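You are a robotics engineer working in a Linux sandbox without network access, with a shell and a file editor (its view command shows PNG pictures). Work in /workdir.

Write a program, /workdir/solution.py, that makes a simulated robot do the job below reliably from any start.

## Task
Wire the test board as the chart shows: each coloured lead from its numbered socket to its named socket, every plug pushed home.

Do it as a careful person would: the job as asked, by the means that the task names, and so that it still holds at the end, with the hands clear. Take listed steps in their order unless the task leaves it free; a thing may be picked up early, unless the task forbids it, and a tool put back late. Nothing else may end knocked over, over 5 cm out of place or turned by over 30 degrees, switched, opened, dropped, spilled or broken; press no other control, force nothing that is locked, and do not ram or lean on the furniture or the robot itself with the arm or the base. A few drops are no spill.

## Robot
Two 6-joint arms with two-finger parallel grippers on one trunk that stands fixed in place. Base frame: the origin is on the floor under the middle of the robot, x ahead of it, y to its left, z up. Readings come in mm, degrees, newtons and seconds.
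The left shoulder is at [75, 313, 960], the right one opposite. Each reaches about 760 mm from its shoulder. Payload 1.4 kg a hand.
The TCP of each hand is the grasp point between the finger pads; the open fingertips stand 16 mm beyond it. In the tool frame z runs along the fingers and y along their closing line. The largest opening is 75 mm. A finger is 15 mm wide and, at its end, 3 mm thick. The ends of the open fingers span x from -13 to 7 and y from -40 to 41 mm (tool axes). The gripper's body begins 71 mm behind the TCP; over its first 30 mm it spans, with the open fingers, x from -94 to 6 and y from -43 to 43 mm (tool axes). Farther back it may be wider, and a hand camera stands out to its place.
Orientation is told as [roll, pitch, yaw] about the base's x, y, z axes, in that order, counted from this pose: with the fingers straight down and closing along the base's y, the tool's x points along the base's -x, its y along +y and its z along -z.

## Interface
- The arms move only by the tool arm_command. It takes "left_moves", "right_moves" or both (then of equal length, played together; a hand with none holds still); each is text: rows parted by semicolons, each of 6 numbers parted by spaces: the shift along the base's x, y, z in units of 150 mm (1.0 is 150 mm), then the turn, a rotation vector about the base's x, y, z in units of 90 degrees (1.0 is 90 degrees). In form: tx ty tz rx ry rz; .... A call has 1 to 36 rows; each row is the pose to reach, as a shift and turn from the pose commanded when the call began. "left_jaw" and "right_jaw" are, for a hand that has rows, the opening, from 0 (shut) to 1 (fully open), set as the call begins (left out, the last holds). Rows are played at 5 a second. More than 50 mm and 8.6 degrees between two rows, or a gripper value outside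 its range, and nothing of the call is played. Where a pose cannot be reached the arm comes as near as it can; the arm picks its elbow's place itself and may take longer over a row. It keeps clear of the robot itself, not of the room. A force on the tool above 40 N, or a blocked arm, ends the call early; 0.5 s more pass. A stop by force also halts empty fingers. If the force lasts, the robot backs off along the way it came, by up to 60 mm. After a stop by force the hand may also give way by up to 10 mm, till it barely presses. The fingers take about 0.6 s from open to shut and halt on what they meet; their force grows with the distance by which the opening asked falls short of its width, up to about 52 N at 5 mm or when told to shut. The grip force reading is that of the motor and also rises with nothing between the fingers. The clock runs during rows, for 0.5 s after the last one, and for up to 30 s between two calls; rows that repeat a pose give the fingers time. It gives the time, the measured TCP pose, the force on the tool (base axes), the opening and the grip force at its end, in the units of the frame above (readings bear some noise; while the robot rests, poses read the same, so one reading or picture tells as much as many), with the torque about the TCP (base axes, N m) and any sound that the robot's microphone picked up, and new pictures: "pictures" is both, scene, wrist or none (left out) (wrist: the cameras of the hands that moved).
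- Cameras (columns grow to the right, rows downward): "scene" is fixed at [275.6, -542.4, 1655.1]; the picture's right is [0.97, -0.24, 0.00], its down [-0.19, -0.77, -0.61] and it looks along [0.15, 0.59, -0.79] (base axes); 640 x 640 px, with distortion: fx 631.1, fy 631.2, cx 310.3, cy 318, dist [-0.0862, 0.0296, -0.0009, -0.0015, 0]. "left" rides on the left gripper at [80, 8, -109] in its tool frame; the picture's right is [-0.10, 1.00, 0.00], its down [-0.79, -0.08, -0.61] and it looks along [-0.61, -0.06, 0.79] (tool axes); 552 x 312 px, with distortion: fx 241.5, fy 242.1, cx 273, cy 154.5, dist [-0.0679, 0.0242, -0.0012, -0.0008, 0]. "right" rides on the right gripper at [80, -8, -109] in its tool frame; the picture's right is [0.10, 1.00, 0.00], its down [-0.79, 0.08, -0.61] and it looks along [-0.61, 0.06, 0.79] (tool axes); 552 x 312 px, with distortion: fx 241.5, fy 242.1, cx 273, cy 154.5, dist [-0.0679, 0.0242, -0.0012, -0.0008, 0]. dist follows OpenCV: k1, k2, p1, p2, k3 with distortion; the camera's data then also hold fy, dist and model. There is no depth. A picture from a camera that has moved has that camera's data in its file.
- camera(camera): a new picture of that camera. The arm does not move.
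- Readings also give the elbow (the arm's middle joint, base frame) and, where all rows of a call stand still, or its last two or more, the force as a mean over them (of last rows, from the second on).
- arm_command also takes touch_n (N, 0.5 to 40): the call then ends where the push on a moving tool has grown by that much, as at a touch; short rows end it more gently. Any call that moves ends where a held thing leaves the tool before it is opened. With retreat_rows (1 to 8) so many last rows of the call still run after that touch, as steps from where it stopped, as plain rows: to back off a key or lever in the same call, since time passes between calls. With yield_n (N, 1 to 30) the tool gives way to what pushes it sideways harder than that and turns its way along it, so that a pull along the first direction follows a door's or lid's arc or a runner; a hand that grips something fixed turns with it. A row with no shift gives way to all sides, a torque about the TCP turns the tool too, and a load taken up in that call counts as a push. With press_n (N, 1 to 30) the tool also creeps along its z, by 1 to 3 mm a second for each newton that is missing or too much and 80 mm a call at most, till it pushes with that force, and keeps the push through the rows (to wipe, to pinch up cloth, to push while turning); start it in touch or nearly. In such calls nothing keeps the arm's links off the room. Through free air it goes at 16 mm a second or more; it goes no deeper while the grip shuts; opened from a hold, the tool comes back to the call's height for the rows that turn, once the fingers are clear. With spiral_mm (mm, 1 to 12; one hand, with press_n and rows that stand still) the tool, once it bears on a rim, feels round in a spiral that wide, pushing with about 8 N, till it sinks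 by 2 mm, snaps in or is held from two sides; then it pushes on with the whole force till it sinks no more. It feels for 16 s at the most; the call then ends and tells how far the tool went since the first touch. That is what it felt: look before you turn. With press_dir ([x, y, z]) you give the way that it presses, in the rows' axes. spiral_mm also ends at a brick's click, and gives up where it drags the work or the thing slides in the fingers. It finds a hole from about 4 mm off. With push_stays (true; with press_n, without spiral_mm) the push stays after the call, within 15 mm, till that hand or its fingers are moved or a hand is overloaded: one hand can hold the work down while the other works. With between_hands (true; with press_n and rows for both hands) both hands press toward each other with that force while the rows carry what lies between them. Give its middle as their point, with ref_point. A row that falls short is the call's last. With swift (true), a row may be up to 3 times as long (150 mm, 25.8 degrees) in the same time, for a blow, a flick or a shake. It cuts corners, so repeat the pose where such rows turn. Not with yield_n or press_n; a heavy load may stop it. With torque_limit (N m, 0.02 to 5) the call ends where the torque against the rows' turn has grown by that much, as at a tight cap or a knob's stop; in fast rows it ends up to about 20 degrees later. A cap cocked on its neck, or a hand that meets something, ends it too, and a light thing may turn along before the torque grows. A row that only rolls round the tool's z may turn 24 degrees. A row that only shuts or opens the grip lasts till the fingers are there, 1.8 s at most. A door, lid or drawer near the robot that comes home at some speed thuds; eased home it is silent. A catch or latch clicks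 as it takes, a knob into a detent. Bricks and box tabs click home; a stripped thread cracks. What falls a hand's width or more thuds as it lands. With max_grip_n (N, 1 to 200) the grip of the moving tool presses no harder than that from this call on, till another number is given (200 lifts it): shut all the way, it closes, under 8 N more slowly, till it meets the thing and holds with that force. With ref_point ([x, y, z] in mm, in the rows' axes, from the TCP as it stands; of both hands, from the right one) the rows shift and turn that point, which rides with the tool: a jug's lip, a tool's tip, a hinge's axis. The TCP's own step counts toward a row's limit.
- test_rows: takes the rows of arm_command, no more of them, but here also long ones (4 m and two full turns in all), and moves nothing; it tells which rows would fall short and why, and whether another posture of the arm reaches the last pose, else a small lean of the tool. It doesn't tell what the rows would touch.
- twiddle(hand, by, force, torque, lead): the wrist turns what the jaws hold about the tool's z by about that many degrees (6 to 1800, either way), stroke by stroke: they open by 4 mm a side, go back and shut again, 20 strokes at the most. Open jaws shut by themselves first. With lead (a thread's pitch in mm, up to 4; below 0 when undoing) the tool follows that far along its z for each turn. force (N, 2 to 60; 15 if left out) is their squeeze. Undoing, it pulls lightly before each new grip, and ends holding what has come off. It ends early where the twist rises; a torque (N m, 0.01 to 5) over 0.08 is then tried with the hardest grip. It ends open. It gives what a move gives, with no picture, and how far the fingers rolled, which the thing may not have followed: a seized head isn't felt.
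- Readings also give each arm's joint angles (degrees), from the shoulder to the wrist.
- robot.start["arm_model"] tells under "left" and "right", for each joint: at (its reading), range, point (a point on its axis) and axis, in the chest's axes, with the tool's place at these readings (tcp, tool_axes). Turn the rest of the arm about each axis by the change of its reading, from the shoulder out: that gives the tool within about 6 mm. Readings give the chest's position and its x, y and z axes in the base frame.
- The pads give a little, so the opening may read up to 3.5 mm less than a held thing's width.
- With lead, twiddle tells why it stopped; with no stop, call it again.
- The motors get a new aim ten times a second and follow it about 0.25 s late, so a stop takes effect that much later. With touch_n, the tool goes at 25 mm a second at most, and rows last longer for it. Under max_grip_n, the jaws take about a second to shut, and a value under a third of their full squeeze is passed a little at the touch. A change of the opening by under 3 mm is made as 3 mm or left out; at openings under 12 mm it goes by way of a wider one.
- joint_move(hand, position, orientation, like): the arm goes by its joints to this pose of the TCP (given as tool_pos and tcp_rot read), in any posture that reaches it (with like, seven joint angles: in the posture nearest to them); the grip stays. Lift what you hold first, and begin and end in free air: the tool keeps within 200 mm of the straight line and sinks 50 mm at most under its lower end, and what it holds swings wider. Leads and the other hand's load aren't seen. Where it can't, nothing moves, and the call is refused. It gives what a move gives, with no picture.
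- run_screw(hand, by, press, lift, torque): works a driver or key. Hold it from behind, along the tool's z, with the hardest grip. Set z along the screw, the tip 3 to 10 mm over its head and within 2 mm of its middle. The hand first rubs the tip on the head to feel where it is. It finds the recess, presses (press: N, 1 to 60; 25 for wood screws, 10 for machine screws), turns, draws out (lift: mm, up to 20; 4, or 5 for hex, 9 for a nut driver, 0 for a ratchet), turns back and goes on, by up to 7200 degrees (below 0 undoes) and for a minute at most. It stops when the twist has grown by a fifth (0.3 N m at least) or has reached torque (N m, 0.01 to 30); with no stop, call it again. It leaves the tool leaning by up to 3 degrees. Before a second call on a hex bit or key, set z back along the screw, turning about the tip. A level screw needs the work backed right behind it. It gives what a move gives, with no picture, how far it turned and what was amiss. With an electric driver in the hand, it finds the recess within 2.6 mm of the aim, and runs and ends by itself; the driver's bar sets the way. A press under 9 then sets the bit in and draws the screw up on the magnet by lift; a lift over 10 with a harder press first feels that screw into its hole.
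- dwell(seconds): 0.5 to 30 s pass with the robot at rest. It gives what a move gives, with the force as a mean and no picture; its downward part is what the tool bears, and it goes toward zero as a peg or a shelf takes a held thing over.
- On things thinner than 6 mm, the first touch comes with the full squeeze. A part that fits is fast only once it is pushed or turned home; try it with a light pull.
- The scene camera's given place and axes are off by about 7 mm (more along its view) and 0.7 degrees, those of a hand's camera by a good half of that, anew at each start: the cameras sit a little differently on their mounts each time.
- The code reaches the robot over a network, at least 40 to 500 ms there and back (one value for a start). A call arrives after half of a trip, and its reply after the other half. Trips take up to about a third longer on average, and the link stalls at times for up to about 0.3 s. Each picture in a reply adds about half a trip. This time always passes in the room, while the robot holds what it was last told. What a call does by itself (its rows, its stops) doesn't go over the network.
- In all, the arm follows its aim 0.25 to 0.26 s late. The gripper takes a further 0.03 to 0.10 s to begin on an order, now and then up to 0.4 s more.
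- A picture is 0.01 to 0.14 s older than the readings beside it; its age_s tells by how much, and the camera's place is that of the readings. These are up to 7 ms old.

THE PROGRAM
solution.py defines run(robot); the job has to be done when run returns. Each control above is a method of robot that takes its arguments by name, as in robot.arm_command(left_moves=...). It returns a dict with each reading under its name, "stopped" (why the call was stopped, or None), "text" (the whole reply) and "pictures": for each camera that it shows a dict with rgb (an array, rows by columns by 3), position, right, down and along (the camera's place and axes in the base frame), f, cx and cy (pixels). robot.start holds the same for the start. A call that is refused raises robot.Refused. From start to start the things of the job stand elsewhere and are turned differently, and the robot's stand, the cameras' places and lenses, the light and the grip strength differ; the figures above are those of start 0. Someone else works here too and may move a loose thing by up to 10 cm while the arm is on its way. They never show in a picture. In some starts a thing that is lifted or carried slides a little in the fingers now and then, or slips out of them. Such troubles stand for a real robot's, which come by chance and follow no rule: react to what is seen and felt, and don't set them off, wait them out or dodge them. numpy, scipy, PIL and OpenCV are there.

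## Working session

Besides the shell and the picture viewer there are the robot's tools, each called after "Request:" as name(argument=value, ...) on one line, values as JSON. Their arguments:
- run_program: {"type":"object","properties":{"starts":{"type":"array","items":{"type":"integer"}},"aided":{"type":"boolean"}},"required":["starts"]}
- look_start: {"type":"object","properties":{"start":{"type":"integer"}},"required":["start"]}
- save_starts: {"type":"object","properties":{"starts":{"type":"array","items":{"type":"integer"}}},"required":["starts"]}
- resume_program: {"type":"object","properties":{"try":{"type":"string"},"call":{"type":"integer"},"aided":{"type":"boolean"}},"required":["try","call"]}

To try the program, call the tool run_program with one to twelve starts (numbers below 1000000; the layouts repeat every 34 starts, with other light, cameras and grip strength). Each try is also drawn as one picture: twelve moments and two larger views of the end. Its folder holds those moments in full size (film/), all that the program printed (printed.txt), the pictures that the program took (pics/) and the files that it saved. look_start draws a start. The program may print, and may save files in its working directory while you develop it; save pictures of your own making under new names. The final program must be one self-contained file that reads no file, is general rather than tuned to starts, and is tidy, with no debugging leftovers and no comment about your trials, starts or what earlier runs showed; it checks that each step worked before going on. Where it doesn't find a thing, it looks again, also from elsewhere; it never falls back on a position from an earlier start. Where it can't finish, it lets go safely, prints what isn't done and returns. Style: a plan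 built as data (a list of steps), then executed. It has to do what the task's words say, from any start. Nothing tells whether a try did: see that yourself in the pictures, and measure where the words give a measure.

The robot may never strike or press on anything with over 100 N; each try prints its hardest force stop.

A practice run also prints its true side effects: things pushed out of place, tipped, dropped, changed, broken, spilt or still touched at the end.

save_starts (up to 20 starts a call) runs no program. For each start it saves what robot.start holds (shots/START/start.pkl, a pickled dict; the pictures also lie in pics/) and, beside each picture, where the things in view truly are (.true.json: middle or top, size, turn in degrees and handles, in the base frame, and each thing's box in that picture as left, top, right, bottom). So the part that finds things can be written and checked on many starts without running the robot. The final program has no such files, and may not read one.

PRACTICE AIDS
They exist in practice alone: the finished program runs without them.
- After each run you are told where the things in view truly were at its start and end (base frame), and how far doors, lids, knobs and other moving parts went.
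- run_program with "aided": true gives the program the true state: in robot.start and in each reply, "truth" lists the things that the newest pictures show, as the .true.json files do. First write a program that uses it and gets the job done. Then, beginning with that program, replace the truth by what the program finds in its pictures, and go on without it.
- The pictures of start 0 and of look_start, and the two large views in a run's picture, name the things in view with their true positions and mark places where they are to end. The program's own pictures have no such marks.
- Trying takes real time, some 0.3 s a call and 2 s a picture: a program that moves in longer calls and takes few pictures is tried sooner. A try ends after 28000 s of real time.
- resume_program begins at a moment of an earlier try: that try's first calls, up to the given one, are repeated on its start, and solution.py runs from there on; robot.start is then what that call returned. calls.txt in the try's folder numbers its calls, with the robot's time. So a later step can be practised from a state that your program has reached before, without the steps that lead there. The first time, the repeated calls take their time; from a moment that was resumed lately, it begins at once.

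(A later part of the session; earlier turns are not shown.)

```bash
cd /workdir && wc -l src/*.py && cat src/i_plug.py
```

```text
   205 src/a_base.py
   281 src/b_fit.py
   289 src/c_see.py
   288 src/d_motion.py
   139 src/dev.py
   100 src/e_survey.py
   230 src/f_job.py
   232 src/g_pick.py
   231 src/h_pass.py
   307 src/i_plug.py
   133 src/j_plan.py
  2435 total


# ---------------------------------------------------------------- plugging in

TIP_LENGTH = TIP_END[2]
SLANTS = {False: (35, 40, 30, 45, 25, 50, 20), True: (25, 30, 35, 40, 20, 45, 50)}  # for numbered and named sockets
HOVER = 40.0  # the tip's height over its socket at which the camera is above all cables

Touch = namedtuple("Touch", "tip hole")  # in the board's frame, by the arm's readings


def pressing(hand, pose, force):
    """The aim that makes the soft joints put this force on the fingertips without giving way."""
    q = joints(hand, pose)[0]
    tool, axes, places = forward(hand, q)
    torque = (axes * np.cross(place(tool, [-6, 0, 12]) - places, force)).sum(1) / 1000
    return forward(hand, q + np.degrees(torque / JOINT_STIFFNESS))[0]


def tool_for(board, tip, hold):
    """The tool pose that has the held plug upright, the end of its tip at this point of the board."""
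    return grasp_of(compose(board, Pose(tip + TIP_LENGTH * UP, UPRIGHT)), hold, 180 * (hold.R[1, 0] < 0))


def neck_hold(job, hand, socket):
    """The hold in which a hand has most ease at a socket, and the room that it has there."""
    options = []
    for slant in SLANTS[socket.named]:
        hold = hold_by("neck", slant, 8)
        high, low = (tool_for(job.board, mouth(socket) + z * UP, hold) for z in (45, -TIP_LENGTH))
        rooms = [job.arms.margin({hand: pose}, CLOSE_WORK) for pose in (high, low, backed(low, 40))]
        steeper = tool_for(job.board, mouth(socket) + HOVER * UP, hold_by("neck", slant - 6, 8))
        reach = job.arms.arm[hand].room
        options.append((hold, min(CLEAR, 4 * reach(pressing(hand, low, -25 * UP)), 4 * reach(steeper) + 24, *rooms)))
    return max(options, key=lambda option: option[1])


def hover(job, hand, board, socket):
    """The tool pose that has the plug over its socket: lower than usual, if the arm can't reach that high."""
    poses = [tool_for(board, mouth(socket) + (HOVER - less) * UP, job.holds[hand]) for less in (0, 8, 16, 24)]
    return max(poses, key=lambda pose: min(job.arms.arm[hand].room(pose), 2))


def carry(job, hand, poses):
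    """Takes the plugging hand to the first of its poses.

    A helper that holds the lead's other end swings round from below the hand to its inner side, and keeps the cable
    stretched all the way: a slack one would fall over the hand.
    """
    arms, helper = job.arms, OTHER[hand]

    def pair(pose, way, R, span=STRETCHED):
        boot = job.boot(hand, pose) + span * unit(way)
        return {hand: pose, helper: Pose(boot - job.boot(helper, Pose(np.zeros(3), R)), R)}

    if helper not in job.grips:
        return job.travel({hand: poses[0]}, step=25, board=30)
    first = job.boot(helper, arms.aim(helper)) - job.boot(hand, arms.aim(hand))
    job.move({helper: shifted(arms.aim(helper), -unit(first) * np.clip(dist(first) - STRETCHED, 0, 40))}, step=20)
    ways = [unit([x, SIDE[helper], z]) for z in (0.35, 0.55, 0.8) for x in (0.1, -0.15, -0.4)]
    ends = (pair(poses[0], way, other.R, EASED)[helper] for way in ways
            for other in easy_on_cable(job, helper, poses[0].p + (EASED + 30) * way, -way)[:8])
    goals = arms.best(([{hand: pose, helper: end} for pose in poses] for end in ends),
                      enough=min(CLEAR, 4 * arms.arm[hand].room(*poses)) - 1, board=30)[0]
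    starts, last = {name: arms.aim(name) for name in HANDS}, job.boot(helper, goals[helper]) - job.boot(hand, poses[0])
    for part in (0.25, 0.5, 0.75):
        halfway = ([between(name, starts[name], goals[name], part, by_joints) for name in (hand, helper)] for by_joints in (False, True))
        stop = max((pair(shifted(pose, up * UP), (1 - part) * unit(first) + part * unit(last), other.R)
                    for pose, other in halfway for up in (0, 50)), key=lambda stop: min(arms.margin(stop), CLEAR))
        if arms.margin(stop) > 10:
            job.travel(arms.over_cables(stop, arms.margin), step=25, rest=0)
    job.travel(goals, step=25, board=30)


def tip_on(job, hand, board):
    """Where the arm's readings put the end of the held plug's tip, in the board's frame."""
    return place(inverse(board), place(job.plug_of(hand), TIP_LENGTH * UP))


def lower(job, hand, board, point, height):
    """Lowers the tip on a point of the board, from a height on, until it bears on the socket or sticks in it.

    It always comes the same way, so that the joints' friction puts it off by the same amount. Gives the height
    that it took, and the last aim at which it hardly pressed.
    """
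    def at(z):
        return tool_for(board, point + z * UP, job.holds[hand])

    arms = job.arms
    job.move({hand: shifted(arms.aim(hand), (at(15).p - arms.aim(hand).p) * UP)}, step=12)
    job.move({hand: at(15)}, step=12)
    job.move({hand: at(height)}, step=3, rest=1)
    free, push = min(arms.force(hand)[2], 3.0), 0.0
    while push < 6 and height > -20:
        if push < 3:
            light = at(height)
        height -= 1.2 if push < 3 else 0.7
        job.move({hand: at(height)}, rest=1)
        push = arms.force(hand)[2] - free
    return height, light


def footing(job, hand, view, tool):
    """Where on the board a tip stood that bore on a socket. The picture gives the line of sight, the touch the rest."""
    frame, seen = inverse(job.board_in(view)), held_plug(view, tool, job.holds[hand], along=0.8)
    plug = compose(tool, seen.pose if seen.support > 30 else job.holds[hand])
    eye, tip = place(frame, [view.pose.p, place(plug, TIP_LENGTH * UP)])
    return eye + (tip - eye) * (SOCKET_Z - eye[2]) / (tip[2] - eye[2])


def likeliest(touches):
    """Where to try next: near to where the pictures put the opening, but not where the tip has already stood."""
    shifts = np.arange(-7, 7.1, 0.25)
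    places = np.median([touch.hole for touch in touches], 0) + shifts[:, None] * [1, 0, 0]
    tried = sum(np.exp(-dist((places - touch.tip) * [0.7, 0.35, 0]) ** 2) for touch in touches)
    return places[(np.abs(shifts + 0.3) + 5 * tried).argmin()]


def push_home(job, hand, start, sunk):
    """Pushes a plug on from an aim, the harder the deeper it has sunk, and wiggles it where it sticks.

    Gives how far it sank, or None once it has snapped home.
    """
    arms, deeper, force = job.arms, 1.0, 7.0
    top, about = arms.pose(hand).p[2] + sunk, job.plug_of(hand).p

    def aim(twist=0.0):
        return pressing(hand, turned(shifted(start, -deeper * UP), twist, about), -force * UP)

    while deeper < 20:
        job.move({hand: aim()}, step=20, rest=2)
        felt, sunk = arms.force(hand), top - arms.pose(hand).p[2]
        stuck = felt[2] > np.clip(10 + 2 * sunk, 14, 27)
        if "snap" not in arms.readings["text"] and felt[2] > 17 and not stuck:
            arms.play({hand: [aim(twist) for twist in (3, 3, -3, -3, 0, 0)]})
        if "snap" in arms.readings["text"]:
            force -= max(arms.force(hand)[2] - 6, 0)
            job.move({hand: aim()}, step=20, rest=1)
            return None
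        if stuck:
            break
        sideways = np.clip(felt @ job.board.R[:, 0], -6, 6)
        deeper, force = deeper + 1.6 + 0.2 * sideways, force + 2.4 - 0.3 * sideways
    job.move({hand: start}, step=20)
    return sunk


def brush(job, hand, board, point):
    """Sweeps any cable off a socket with the plug's tip, through a point just above it."""
    for way in np.array([(-13, 0, 0), (0, 14, 0)]):
        for stop in (point - way + 12 * UP, point - way, point + way, point + way + 12 * UP):
            job.move({hand: tool_for(board, stop, job.holds[hand])}, step=8)


def release(job, hand):
    """Lets go of a plug that is in; the aim that pressed on it comes back to the hand while the fingers open."""
    aim, here = job.arms.aim(hand), job.arms.pose(hand)
    job.arms.play({hand: [between(hand, aim, here, part, False) for part in (0.4, 0.4, 0.7, 1.0)]}, opening={hand: 28.0})
    job.let_go(hand, 28.0, back=55)


def check_seated(job, view, board):
    """Minds any socket that has lost its plug, as far as a picture shows; fails if it is one of the lead in work."""
    for socket in [socket for socket in job.seated if gapes(view, board, socket)]:
        job.arms.popped = True
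        if socket in job.ends_in(job.lead):
            job.seated.discard(socket)
            raise Failed("its first plug has come out again")


def plug_in(job, step):
    """Sets the tip down on its socket and pushes; where the plug doesn't go in, a picture tells how far it was off."""
    hand, socket = step.hand, step.socket
    arms, hole, board = job.arms, mouth(socket), None
    carry(job, hand, [hover(job, hand, job.board, socket), tool_for(job.board, hole - TIP_LENGTH * UP, job.holds[hand])])
    arms.grip(hand, 0.0)
    touches, first = [], hole - [1.5 if socket.named else 5.0, 0, 0]
    for _ in range(4):
        view, height = job.watch(hand, across=1.0, along=3.0, slant=3.0), 0.0
        if abs(slant_of(job.holds[hand]) - slant_of(step.hold)) > 15:
            raise Failed("its plug has turned in the fingers")
        seen = job.board_in(view)
        check_seated(job, view, seen)
        if not touches:
            board, point = seen, first
        for _ in range(4):
            height, light = lower(job, hand, board, point, height + 5)
            tip, sight = tip_on(job, hand, board), (arms.look(hand), arms.pose(hand))
            top = np.median([touch.tip for touch in touches] or [tip], 0)[2]
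            sunk = push_home(job, hand, light, max(top - tip[2], 0))
            if sunk is None:
                job.seated.add(socket)
                return release(job, hand)
            if sunk > 7:
                touches = []
                break
            touches.append(Touch(tip, tip + np.clip(hole - footing(job, hand, *sight), -7, 7)))
            point = hole + np.clip(point + likeliest(touches) - tip - hole, -13, 13) * [1, 1, 0]
        else:
            brush(job, hand, board, point + (height + 6) * UP)
        job.move({hand: shifted(arms.aim(hand), 20 * UP)}, step=8)
        job.move({hand: hover(job, hand, board, socket)}, step=12, rest=2)
    raise Failed("its plug did not go home")


# ---------------------------------------------------------------- plugs that are in

PROUD = 1.5  # a plug that shows higher than this over its home is pressed again


def gapes(view, board, socket):
    """Whether a picture shows a socket empty: its black opening with the white or blue rim all round."""
    opening = [(0, y, 0) for y in (-3, 0, 3)]
    rim = [(x, y, 0) for x in (-8, 8) for y in (-4, 0, 4)] + [(0, y, 0) for y in (-9, 9)]
    pixels = view.pixels(place(board, mouth(socket) + np.array(opening + rim)))
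    shifts = np.array(list(itertools.product((-1.5, 0, 1.5), np.arange(-1.5, 1.6, 0.5))))
    shades = view.sample(pixels + shifts[:, None]) + 5
    dark, light = shades[:, :3].max((1, 2)), shades[:, 3:].min(-1) if socket.named else shades[:, 3:].max(-1)
    tint = shades[:, :3].mean(1) / view.white
    black = (np.sort(light)[:, 1] / dark > (1.85 if socket.named else 1.65)) & (tint.min(1) > 0.65 * tint.max(1))
    return view.shows(pixels).all() and black.any()


def seen_in(view, board, colour, socket):
    """The plug that a picture shows in a socket, and how far it stands above home; None if it shows none."""
    plug = plug_near(view, compose(board, Pose(mouth(socket), UPRIGHT)), colour, 3.0, 0.5, 2.0)
    return plug and (plug.pose, place(inverse(board), plug.pose.p)[2] - SOCKET_Z)


def heights_seen(job):
    """Looks at every plug that has snapped home, from more sides where in doubt.

    Gives for each socket how far each picture showed its plug above home; endlessly far where it showed none.
    """
    arms = job.arms
    colours = {socket: lead.colour for lead in job.leads for socket in job.ends_in(lead)}
    heights = {socket: [] for socket in colours}
    for yaw, tilt in ((0, 25), (0, 10), (-30, 20), (30, 20), (-15, 35)):
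        for hand in HANDS:
            doubtful = [socket for socket, seen in heights.items() if len(seen) < 3 and not (seen and max(seen) < PROUD)]
            near = [mouth(socket) for socket in doubtful if mouth(socket)[1] * SIDE[hand] > 0]
            if not near:
                continue
            target = place(job.board, np.mean(near, 0))
            arms.travel(*arms.best([{hand: aimed_at(target, pointing(yaw + turn, tilt + more), 250, 0.45)}]
                                   for turn in (0, -15, 15, -30, 30) for more in (0, 10, 20)))
            view = arms.look(hand)
            board = job.board_in(view)
            for socket in doubtful:
                seen = (None, np.inf) if gapes(view, board, socket) else seen_in(view, board, colours[socket], socket)
                heights[socket] += [seen[1]] if seen else []
            arms.travel({hand: HOME[hand]})
    return heights


def inspect(job):
    """Notes which plugs have come out again, and which stand proud of their sockets; tells whether all are home."""
    heights = {socket: sorted(seen)[(len(seen) - 1) // 2] for socket, seen in heights_seen(job).items() if seen}
    job.arms.popped = False
    job.proud = {socket for socket, height in heights.items() if PROUD < height < np.inf}
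    job.seated -= {socket for socket, height in heights.items() if height == np.inf}
    return all(height <= PROUD for height in heights.values())


def grip_seated(job, lead, hand, socket):
    arms, plug, hold = job.arms, job.plug_at(socket), neck_hold(job, hand, socket)[0]
    arms.grip(hand, 28.0, rows=1)
    grasp = grasp_of(plug, hold)
    arms.travel({hand: shifted(backed(grasp, 40), 50 * UP)}, board=30)
    job.move({hand: backed(grasp, 40)}, step=20, rest=3)
    view = arms.look(hand)
    board = job.board_in(view)
    if gapes(view, board, socket):
        job.seated.discard(socket)
        raise Failed("its plug is no longer in its socket")
    seen = seen_in(view, board, lead.colour, socket)
    plug = seen[0] if seen else compose(board, Pose(mouth(socket), UPRIGHT))
    reach_in(job, hand, grasp_of(plug, hold), 40)
    if not job.take(hand, "neck", plug):
        raise Failed("its plug was missed")


def press_again(job, step):
    """Presses a plug that stands proud of its socket."""
    job.proud.discard(step.socket)
    grip_seated(job, step.lead, step.hand, step.socket)
    job.arms.grip(step.hand, 0.0)
    start = job.arms.aim(step.hand)
    for deeper, force in ((1, 6), (2, 11), (3, 15), (2, 5)):
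        job.move({step.hand: pressing(step.hand, shifted(start, -deeper * UP), -force * UP)}, step=20, rest=2)
    release(job, step.hand)
    job.travel({step.hand: HOME[step.hand]})


def pull_out(job, step):
    """Takes a lead that is in at one end only out again, to begin anew with it."""
    arms, lead, hand, socket = job.arms, step.lead, step.hand, job.ends_in(step.lead)[0]
    arms.travel({OTHER[hand]: HOME[OTHER[hand]]})
    grip_seated(job, lead, hand, socket)
    start = arms.pose(hand)
    for higher, force in zip(np.arange(2, 22, 2), np.arange(3, 33, 3)):
        job.move({hand: pressing(hand, shifted(start, higher * UP), force * UP)}, step=15, rest=2)
        if "pop" in arms.readings["text"]:
            break
    job.seated.discard(socket)
    job.move({hand: shifted(start, 30 * UP)}, step=20)
    hoist(job, hand)
```

```bash
cd /workdir && cat src/j_plan.py && cat src/dev.py && cat build.sh && cat exp.py
```

```text
# ---------------------------------------------------------------- the plan

# A step is due when so many ends of its lead are plugged in, and the hands hold it by just these parts.
# Its hand is the plugging hand, which is to bring a plug to the socket in that hold.
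Step = namedtuple("Step", "action lead hand socket hold ends grips")

FAILURES_PER_LEAD = 9


def plugging_hand(job, lead):
    """The hand that reaches a lead's sockets better."""
    def cost(hand):
        sockets = (lead.named, lead.numbered)
        return sum(abs(job.plug_at(socket).p[1] - shoulder(hand)[1]) - 20 * neck_hold(job, hand, socket)[1] for socket in sockets)

    return min(HANDS, key=cost)


def hindrance(order):
    """How much the leads that are in stand in the way of each named socket when its turn comes."""
    total = 0.0
    for count, lead in enumerate(order):
        places = [(other.numbered.index - lead.named.index, other.named.index - lead.named.index) for other in order[:count]]
        total += sum(2 * (near == 0) + (near * far < 0) for near, far in places) ** 2
        total += 0.001 * count * abs(2 * lead.named.index + 1 - SOCKETS)
    return total


def make_plan(job):
    """The steps for all leads. Those after a lead's seventh undo mishaps."""
    plan = []
    for lead in min(itertools.permutations(job.leads), key=hindrance):
        hand = plugging_hand(job, lead)
        helper = OTHER[hand]
        first, second = ((lead, hand, socket, neck_hold(job, hand, socket)[0]) for socket in (lead.named, lead.numbered))
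        plan += [Step(pick_up, *first, 0, {}),
                 Step(give_to_helper, *first, 0, {hand: "rear"}),
                 Step(take_from_helper, *first, 0, {helper: "front"}),
                 Step(catch, *first, 0, {hand: "neck"}),
                 Step(plug_in, *first, 0, {hand: "neck", helper: "front"})]
        for end in (second, first):
            plan += [Step(take_from_helper, *end, 1, {helper: "front"}),
                     Step(plug_in, *end, 1, {hand: "neck"}),
                     Step(give_to_helper, *end, 1, {hand: "rear"}),
                     Step(pull_out, *end, 1, {}),
                     Step(pick_up, *end, 1, {}),
                     Step(press_again, *end, 2, {})]
    return plan


def is_due(job, step):
    failed = job.failures[step.lead]
    if len(failed) >= FAILURES_PER_LEAD or step.ends == 1 and not step.grips and failed[-2:] == [step.action] * 2:
        return False
    return ((step.ends, step.grips) == (len(job.ends_in(step.lead)), job.grips) and (step.lead == job.lead or not job.grips)
            and (step.socket not in job.seated or step.socket in job.proud and step.ends == 2))


def regroup(job, first, let_all_go):
    """After a failure: frees the hands that have no good hold, and lifts a lead that is still held clear of the board."""
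    arms = job.arms
    if job.grips.get(first) == "neck" and not job.has_plug(first, "neck"):
        job.grips[first] = "rear"
    if len(job.grips) == 2:
        job.grips = {hand: part for hand, part in job.grips.items() if job.has_plug(hand, part)}
    if len(job.grips) == 2:
        with suppress(Failed):
            job.travel(*arms.best([{hand: shifted(arms.aim(hand), [-x, 0, max(z - arms.aim(first).p[2], 0)]) for hand in HANDS}]
                                  for z in (1160, 1080, 1000) for x in (0, 60, 120)), step=25)
        job.let_go(first)
    for hand in (first, OTHER[first]):
        if hand in job.grips and not let_all_go and job.has_plug(hand, job.grips[hand]):
            continue
        if hand in job.grips and arms.width(hand) > 1.5 and len(job.ends_in(job.lead)) < 2:
            withdraw(job, OTHER[hand])
            with suppress(Failed):
                put_down(job, hand)
        job.let_go(hand)
    for hand in sorted(HANDS, key=lambda hand: hand in job.grips):
        if hand not in job.grips:
            withdraw(job, hand)
        elif not job.ends_in(job.lead) and arms.aim(hand).p[2] < 1150:
            with suppress(Failed):
                hoist(job, hand)


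def execute(job, plan):
    """Runs whichever step is due first, until none is."""
    while True:
        if job.arms.popped and not job.grips:
            inspect(job)
        step = next((step for step in plan if is_due(job, step)), None)
        if step is None and not job.grips:
            return
        if step is None:
            regroup(job, "left", True)
            continue
        job.lead = step.lead
        try:
            step.action(job, step)
        except Failed as reason:
            print(f"{step.lead.colour} lead: {reason}")
            failed = job.failures[step.lead]
            failed.append(step.action)
            if step.action is plug_in and step.hand in job.grips and all(job.has_plug(*grip) for grip in job.grips.items()):
                job.grips[step.hand] = "rear"  # the hold is in doubt, so it is taken anew
            regroup(job, step.hand, failed[-3:] == [step.action] * 3)


def wire(job):
    job.set_board(survey(job.arms))
    chart, job.leads = study_chart(job.arms, job.board)
    job.set_chart(chart)
    scan_table(job, BESIDE_BOARD)
    plan = make_plan(job)
    for _ in range(3):
        execute(job, plan)
        if inspect(job):
            return


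def run(robot):
    job = Job(Arms(robot))
    try:
        wire(job)
    except Failed as reason:
        print(f"stopped: {reason}")
    with suppress(Failed):
        regroup(job, "left", True)
    missing = [lead.colour for lead in job.leads if not {lead.named, lead.numbered} <= job.seated - job.proud] if job.leads else COLOURS
    print(f"not done: the leads in {', '.join(missing)}" if missing else "all leads are plugged in")


# ---- development hooks (not in the final file)
import pickle, time
def fmt(x):
    if isinstance(x,Pose): return str(np.round(x.p,1).tolist())+str(np.round(np.degrees(rotvec(x.R)),1).tolist())
    if isinstance(x,np.ndarray): return np.round(x,1).tolist()
    if isinstance(x,(float,np.floating)): return round(float(x),2)
    return x
def log(*a):
    with open('log.txt','a') as f: print(*[fmt(x) for x in a],file=f)
def rpy(R): return Rotation.from_matrix(R@DOWN).as_euler('xyz',degrees=True)
_play,_look=Arms.play,Arms.look
_n=[0]
def play(s,paths,opening=None,**o):
    ok=_play(s,paths,opening,**o); r=s.readings
    for h in paths:
        log('  mv',h[0],'t',r['t'],s.pose(h).p,rpy(s.pose(h).R),'err',s.pose(h).p-paths[h][-1].p,'F',r.get(h+'_mean force',r[h+'_contact_force']),'w',s.width(h),(r['stopped'] or '')[:90],[l[:150] for l in r['text'].split('\n') if not l.startswith(('left_','right_','t:','chest')) and 'joints allow' not in l and 'stopped' not in l] or '')
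    r.pop('left_mean force',None); r.pop('right_mean force',None)
    return ok
def look(s,h):
    v=_look(s,h); _n[0]+=1; v.n=_n[0]
    pickle.dump(dict(s.readings,hand=h,white=v.white,crisp=v.crisp,cam=tuple(v.pose),tools={k:tuple(s.pose(k)) for k in HANDS}),open('v%03d.pkl'%_n[0],'wb'))
    log('  look',h[0],_n[0],[(t['name'],t['centre'],t['yaw'],t['tilt']) for t in s.readings.get('truth',[]) if 'plug' in t['name'] and t['centre'][2]>765 and abs(t['centre'][2]-788.4)>1] or '')
    return v
Arms.play,Arms.look=play,look
def spy(name,show):
    f=globals()[name]
    def g(*a,**k):
        t=time.process_time(); r=f(*a,**k); log(name,'%.1fs'%(time.process_time()-t),*show(r,*a)); return r
    globals()[name]=g
spy('seek_board',lambda r,*a:r)
spy('calibrate',lambda r,arms,s:(r,s[-1].hand,arms.arm[s[-1].hand].offset,arms.arm[s[-1].hand].mount.p,'res',np.array([dist(compose(compose(arms.arm[x.hand].true(x.read),arms.arm[x.hand].mount),x.board).p,r.p) for x in s])))
def restore(robot,f):
    b,arm,sent=pickle.load(open('/workdir/runs/'+f,'rb')); a=Arms(robot)
    for h in HANDS:
        vars(a.arm[h]).update(arm[h]); a.arm[h].mount=Pose(*arm[h]['mount']); a.arm[h].seen_mount=Pose(*arm[h]['seen_mount']); a.sent[h]=Pose(*sent[h])
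    return a,Pose(*b)
def store(a,b,f='state.pkl'):
    pickle.dump((tuple(b),{h:vars(a.arm[h])|{k:tuple(getattr(a.arm[h],k)) for k in ('mount','seen_mount')} for h in HANDS},{h:tuple(a.sent[h]) for h in HANDS}),open(f,'wb'))
def tru(v,colour):
    return [(t['centre'],t['yaw'],t['tilt']) for t in getattr(v,'truth',[]) if t['name']==colour+' plug']
def desc(p): return (place(p,PLUG_MIDDLE),'wide',round(wrap(heading(p.R[:,0]),180)),'lean',round(np.degrees(np.arccos(-p.R[2,2]))))
spy('hanging_plug',lambda r,view,colour,middle,half:('exp',middle)+((r.support,place(r.pose,PLUG_MIDDLE)) if r else ('NONE',)))
spy('plug_from',lambda r,v,p:desc(r))
spy('plug_near',lambda r,v,g,*a:(r.support,'d',r.pose.p-g.p,'turn',angle_of(r.pose.R@g.R.T))+desc(r.pose) if r else ('NONE',))
spy('plan_pick',lambda r,job,hand,plugs,part:(hand,part)+((r[0].p,r[1:]) if r else ('NONE',)))
spy('find_hanging',lambda r,*a:(r is not None,))
spy('meeting',lambda r,job,taker,*a:sum([(h,r[h].p,rpy(r[h].R),job.arms.arm[h].room(r[h])) for h in HANDS],())+('margin',job.arms.margin(r,dict(hand=40,lead=40))))
spy('lying_plugs',lambda r,v,c,*a:(c,[(int(p.support),place(p.pose,PLUG_MIDDLE).round().tolist(),round(heading(p.pose.R[:,2]))) for p in r]))
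spy('held_plug',lambda r,v,tool,*a:(r.support,r.pose.p,'slant',slant_of(r.pose),'lean',np.degrees(np.arccos(-(tool.R@r.pose.R)[2,2])),'centre',place(compose(tool,r.pose),[0,0,-11.5])))
spy('read_chart',lambda r,*a:(r[0],np.isnan(r[1][...,0]).sum()))
def pack(x):
    if isinstance(x,Pose): return ('Pose',x.p,x.R)
    if isinstance(x,Socket): return ('Socket',*x)
    if isinstance(x,Lead): return ('Lead',x.colour,pack(x.numbered),pack(x.named))
    if isinstance(x,(View,Arm,Job)): return (type(x).__name__,{k:pack(v) for k,v in vars(x).items() if k not in('arms','failures')})
    if isinstance(x,dict): return {k:pack(v) for k,v in x.items()}
    if isinstance(x,(list,set,tuple)): return (type(x).__name__,[pack(v) for v in x])
    return x
def unpack(x):
    if isinstance(x,dict): return {k:unpack(v) for k,v in x.items()}
    if not isinstance(x,tuple): return x
    if x[0] in('Pose','Socket','Lead'): return globals()[x[0]](*[unpack(v) for v in x[1:]])
    if x[0] in('list','set','tuple'): return dict(list=list,set=set,tuple=tuple)[x[0]](unpack(v) for v in x[1])
    o=object.__new__(globals()[x[0]]); vars(o).update(unpack(x[1])); return o
_calls=[0]
class Counted:
    def __init__(s,r): s.r=r; s.start=r.start; s.Refused=r.Refused
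    def __getattr__(s,k):
        def f(**a): _calls[0]+=1; return getattr(s.r,k)(**a)
        return f
def keep(job,name=''):
    a=job.arms; log('KEEP',name,'call',_calls[0],'real',time.strftime('%H:%M:%S'),'t',a.readings['t'],job.grips)
    job.adrift=a.adrift; pickle.dump(pack([job,a.arm,a.sent,a.boxes,_calls[0],_n[0]]),open('job%04d.pkl'%_calls[0],'wb'))
def again(robot,run,call):
    a=Arms(Counted(robot)); job,a.arm,a.sent,a.boxes,_calls[0],_n[0]=unpack(pickle.load(open('/workdir/runs/%s/job%04d.pkl'%(run,call),'rb'))); [vars(x).setdefault('crisp',1.0) for x in list(a.arm.values())+job.views]; job.arms=a; a.slack=job.slack; a.adrift=getattr(job,"adrift",set()); job.failures=defaultdict(list); job.proud=getattr(job,"proud",set()); job.set_board(job.board); a.popped=POPPED
    return job
spy('lower',lambda r,job,hand,board,point,*h:('at',point-mouth(min((Socket(a,b) for a in (0,1) for b in range(8)),key=lambda s:dist(mouth(s),point))),'bears',r[0]))
spy('footing',lambda r,*a:(r-mouth(min((Socket(a,b) for a in (0,1) for b in range(8)),key=lambda s:dist(mouth(s),r))),))
spy('push_home',lambda r,*a:(r is None,r))
def guarded(f):
    def run(robot):
        try: f(robot)
        except Enough: pass
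        except Exception as e:
            import traceback; log('FAILED',traceback.format_exc()[-700:])
    return run
class Enough(Exception): pass
_fails=[0]; MAXFAIL=3; POPPED=False
_print=print
def print(*a,**k):
    if k: _print(*a,**k)
def stepped(name):
    f=globals()[name]
    def g(job,step):
        lead=step.lead; keep(job,'%s %s %s'%(name,lead.colour,step.hand))
        if _fails[0]>=MAXFAIL: raise Enough()
        try: return f(job,step)
        except Failed as e:
            _fails[0]+=1
            import traceback; log('STEPFAIL',name,lead.colour,e,[x.name for x in traceback.extract_tb(e.__traceback__)[1:]]); raise
    globals()[name]=g
for n in 'pick_up give_to_helper catch plug_in take_from_helper pull_out press_again'.split(): stepped(n)
spy('seen_in',lambda r,v,b,c,s:(c,tuple(s),r and r[1]))
spy('gapes',lambda r,v,b,s:(tuple(s),r) if r else ('[]',))
spy('heights_seen',lambda r,job:([np.round(v,1).tolist() for v in r.values()],))
spy('inspect',lambda r,job:(r,[(l.colour,len(job.ends_in(l))) for l in job.leads],'t',job.arms.readings['t'],time.strftime('%H:%M:%S')))
spy('put_down',lambda r,job,h:(h,))
spy('brush',lambda r,*a:())
spy('fit_board',lambda r,v,g,*a:(r[1],'d',r[0].p-g.p) if a==(2.0,) else ('[]',))
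_run=run
_execute=execute
def execute(job,plan):
    log('PLAN',[(s.lead.colour[:2],s.hand[0],round(slant_of(s.hold))) for s in plan if s.action is plug_in])
    _execute(job,plan); keep(job,'end'); log('END',[(l.colour[:2],len(job.ends_in(l))) for l in job.leads],'t',job.arms.readings['t'])
def resume(robot,run,call):
    job=again(robot,run,call); a=job.arms; kept=dict(a.sent),job.holds,{h:a.arm[h].hanging for h in HANDS}
    job.holds={}
    for h in HANDS: a.sent[h]=a.arm[h].command(HOME[h]); a.arm[h].hanging=np.zeros(3)
    plan=make_plan(job); a.sent,job.holds=kept[:2]
    for h in HANDS: a.arm[h].hanging=kept[2][h]
    for _ in range(3):
        execute(job,plan)
        if inspect(job): break
run=guarded(lambda robot:_run(Counted(robot)))
def which(robot):
    import glob,re
    best=None
    for f in sorted(glob.glob('/workdir/runs/*/log.txt'))[-150:]:
        for l in open(f):
            if l.startswith('KEEP'):
                m=re.search(r'call (\d+) real \S+ t (\S+)',l)
                if m and abs(float(m[2])-robot.start['t'])<0.6:
                    run=f.split('/')[-2]; sent=unpack(pickle.load(open('/workdir/runs/%s/job%04d.pkl'%(run,int(m[1])),'rb')))[2]
                    d=sum(dist(sent[h].p,robot.start[h+'_tool_pos']) for h in HANDS)
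                    if best is None or d<=best[0]: best=(d,run,int(m[1]))
    log('RESUME',best)
    return best[1:]
#!/bin/bash
# build.sh [experiment.py]: dev build; build.sh final: final build
cd /workdir
if [ "$1" = final ]; then cat src/[a-z]_*.py > solution.py; else cat src/[a-z]_*.py src/dev.py $1 > solution.py; fi
python3 -c "import solution"
MAXFAIL=14
```

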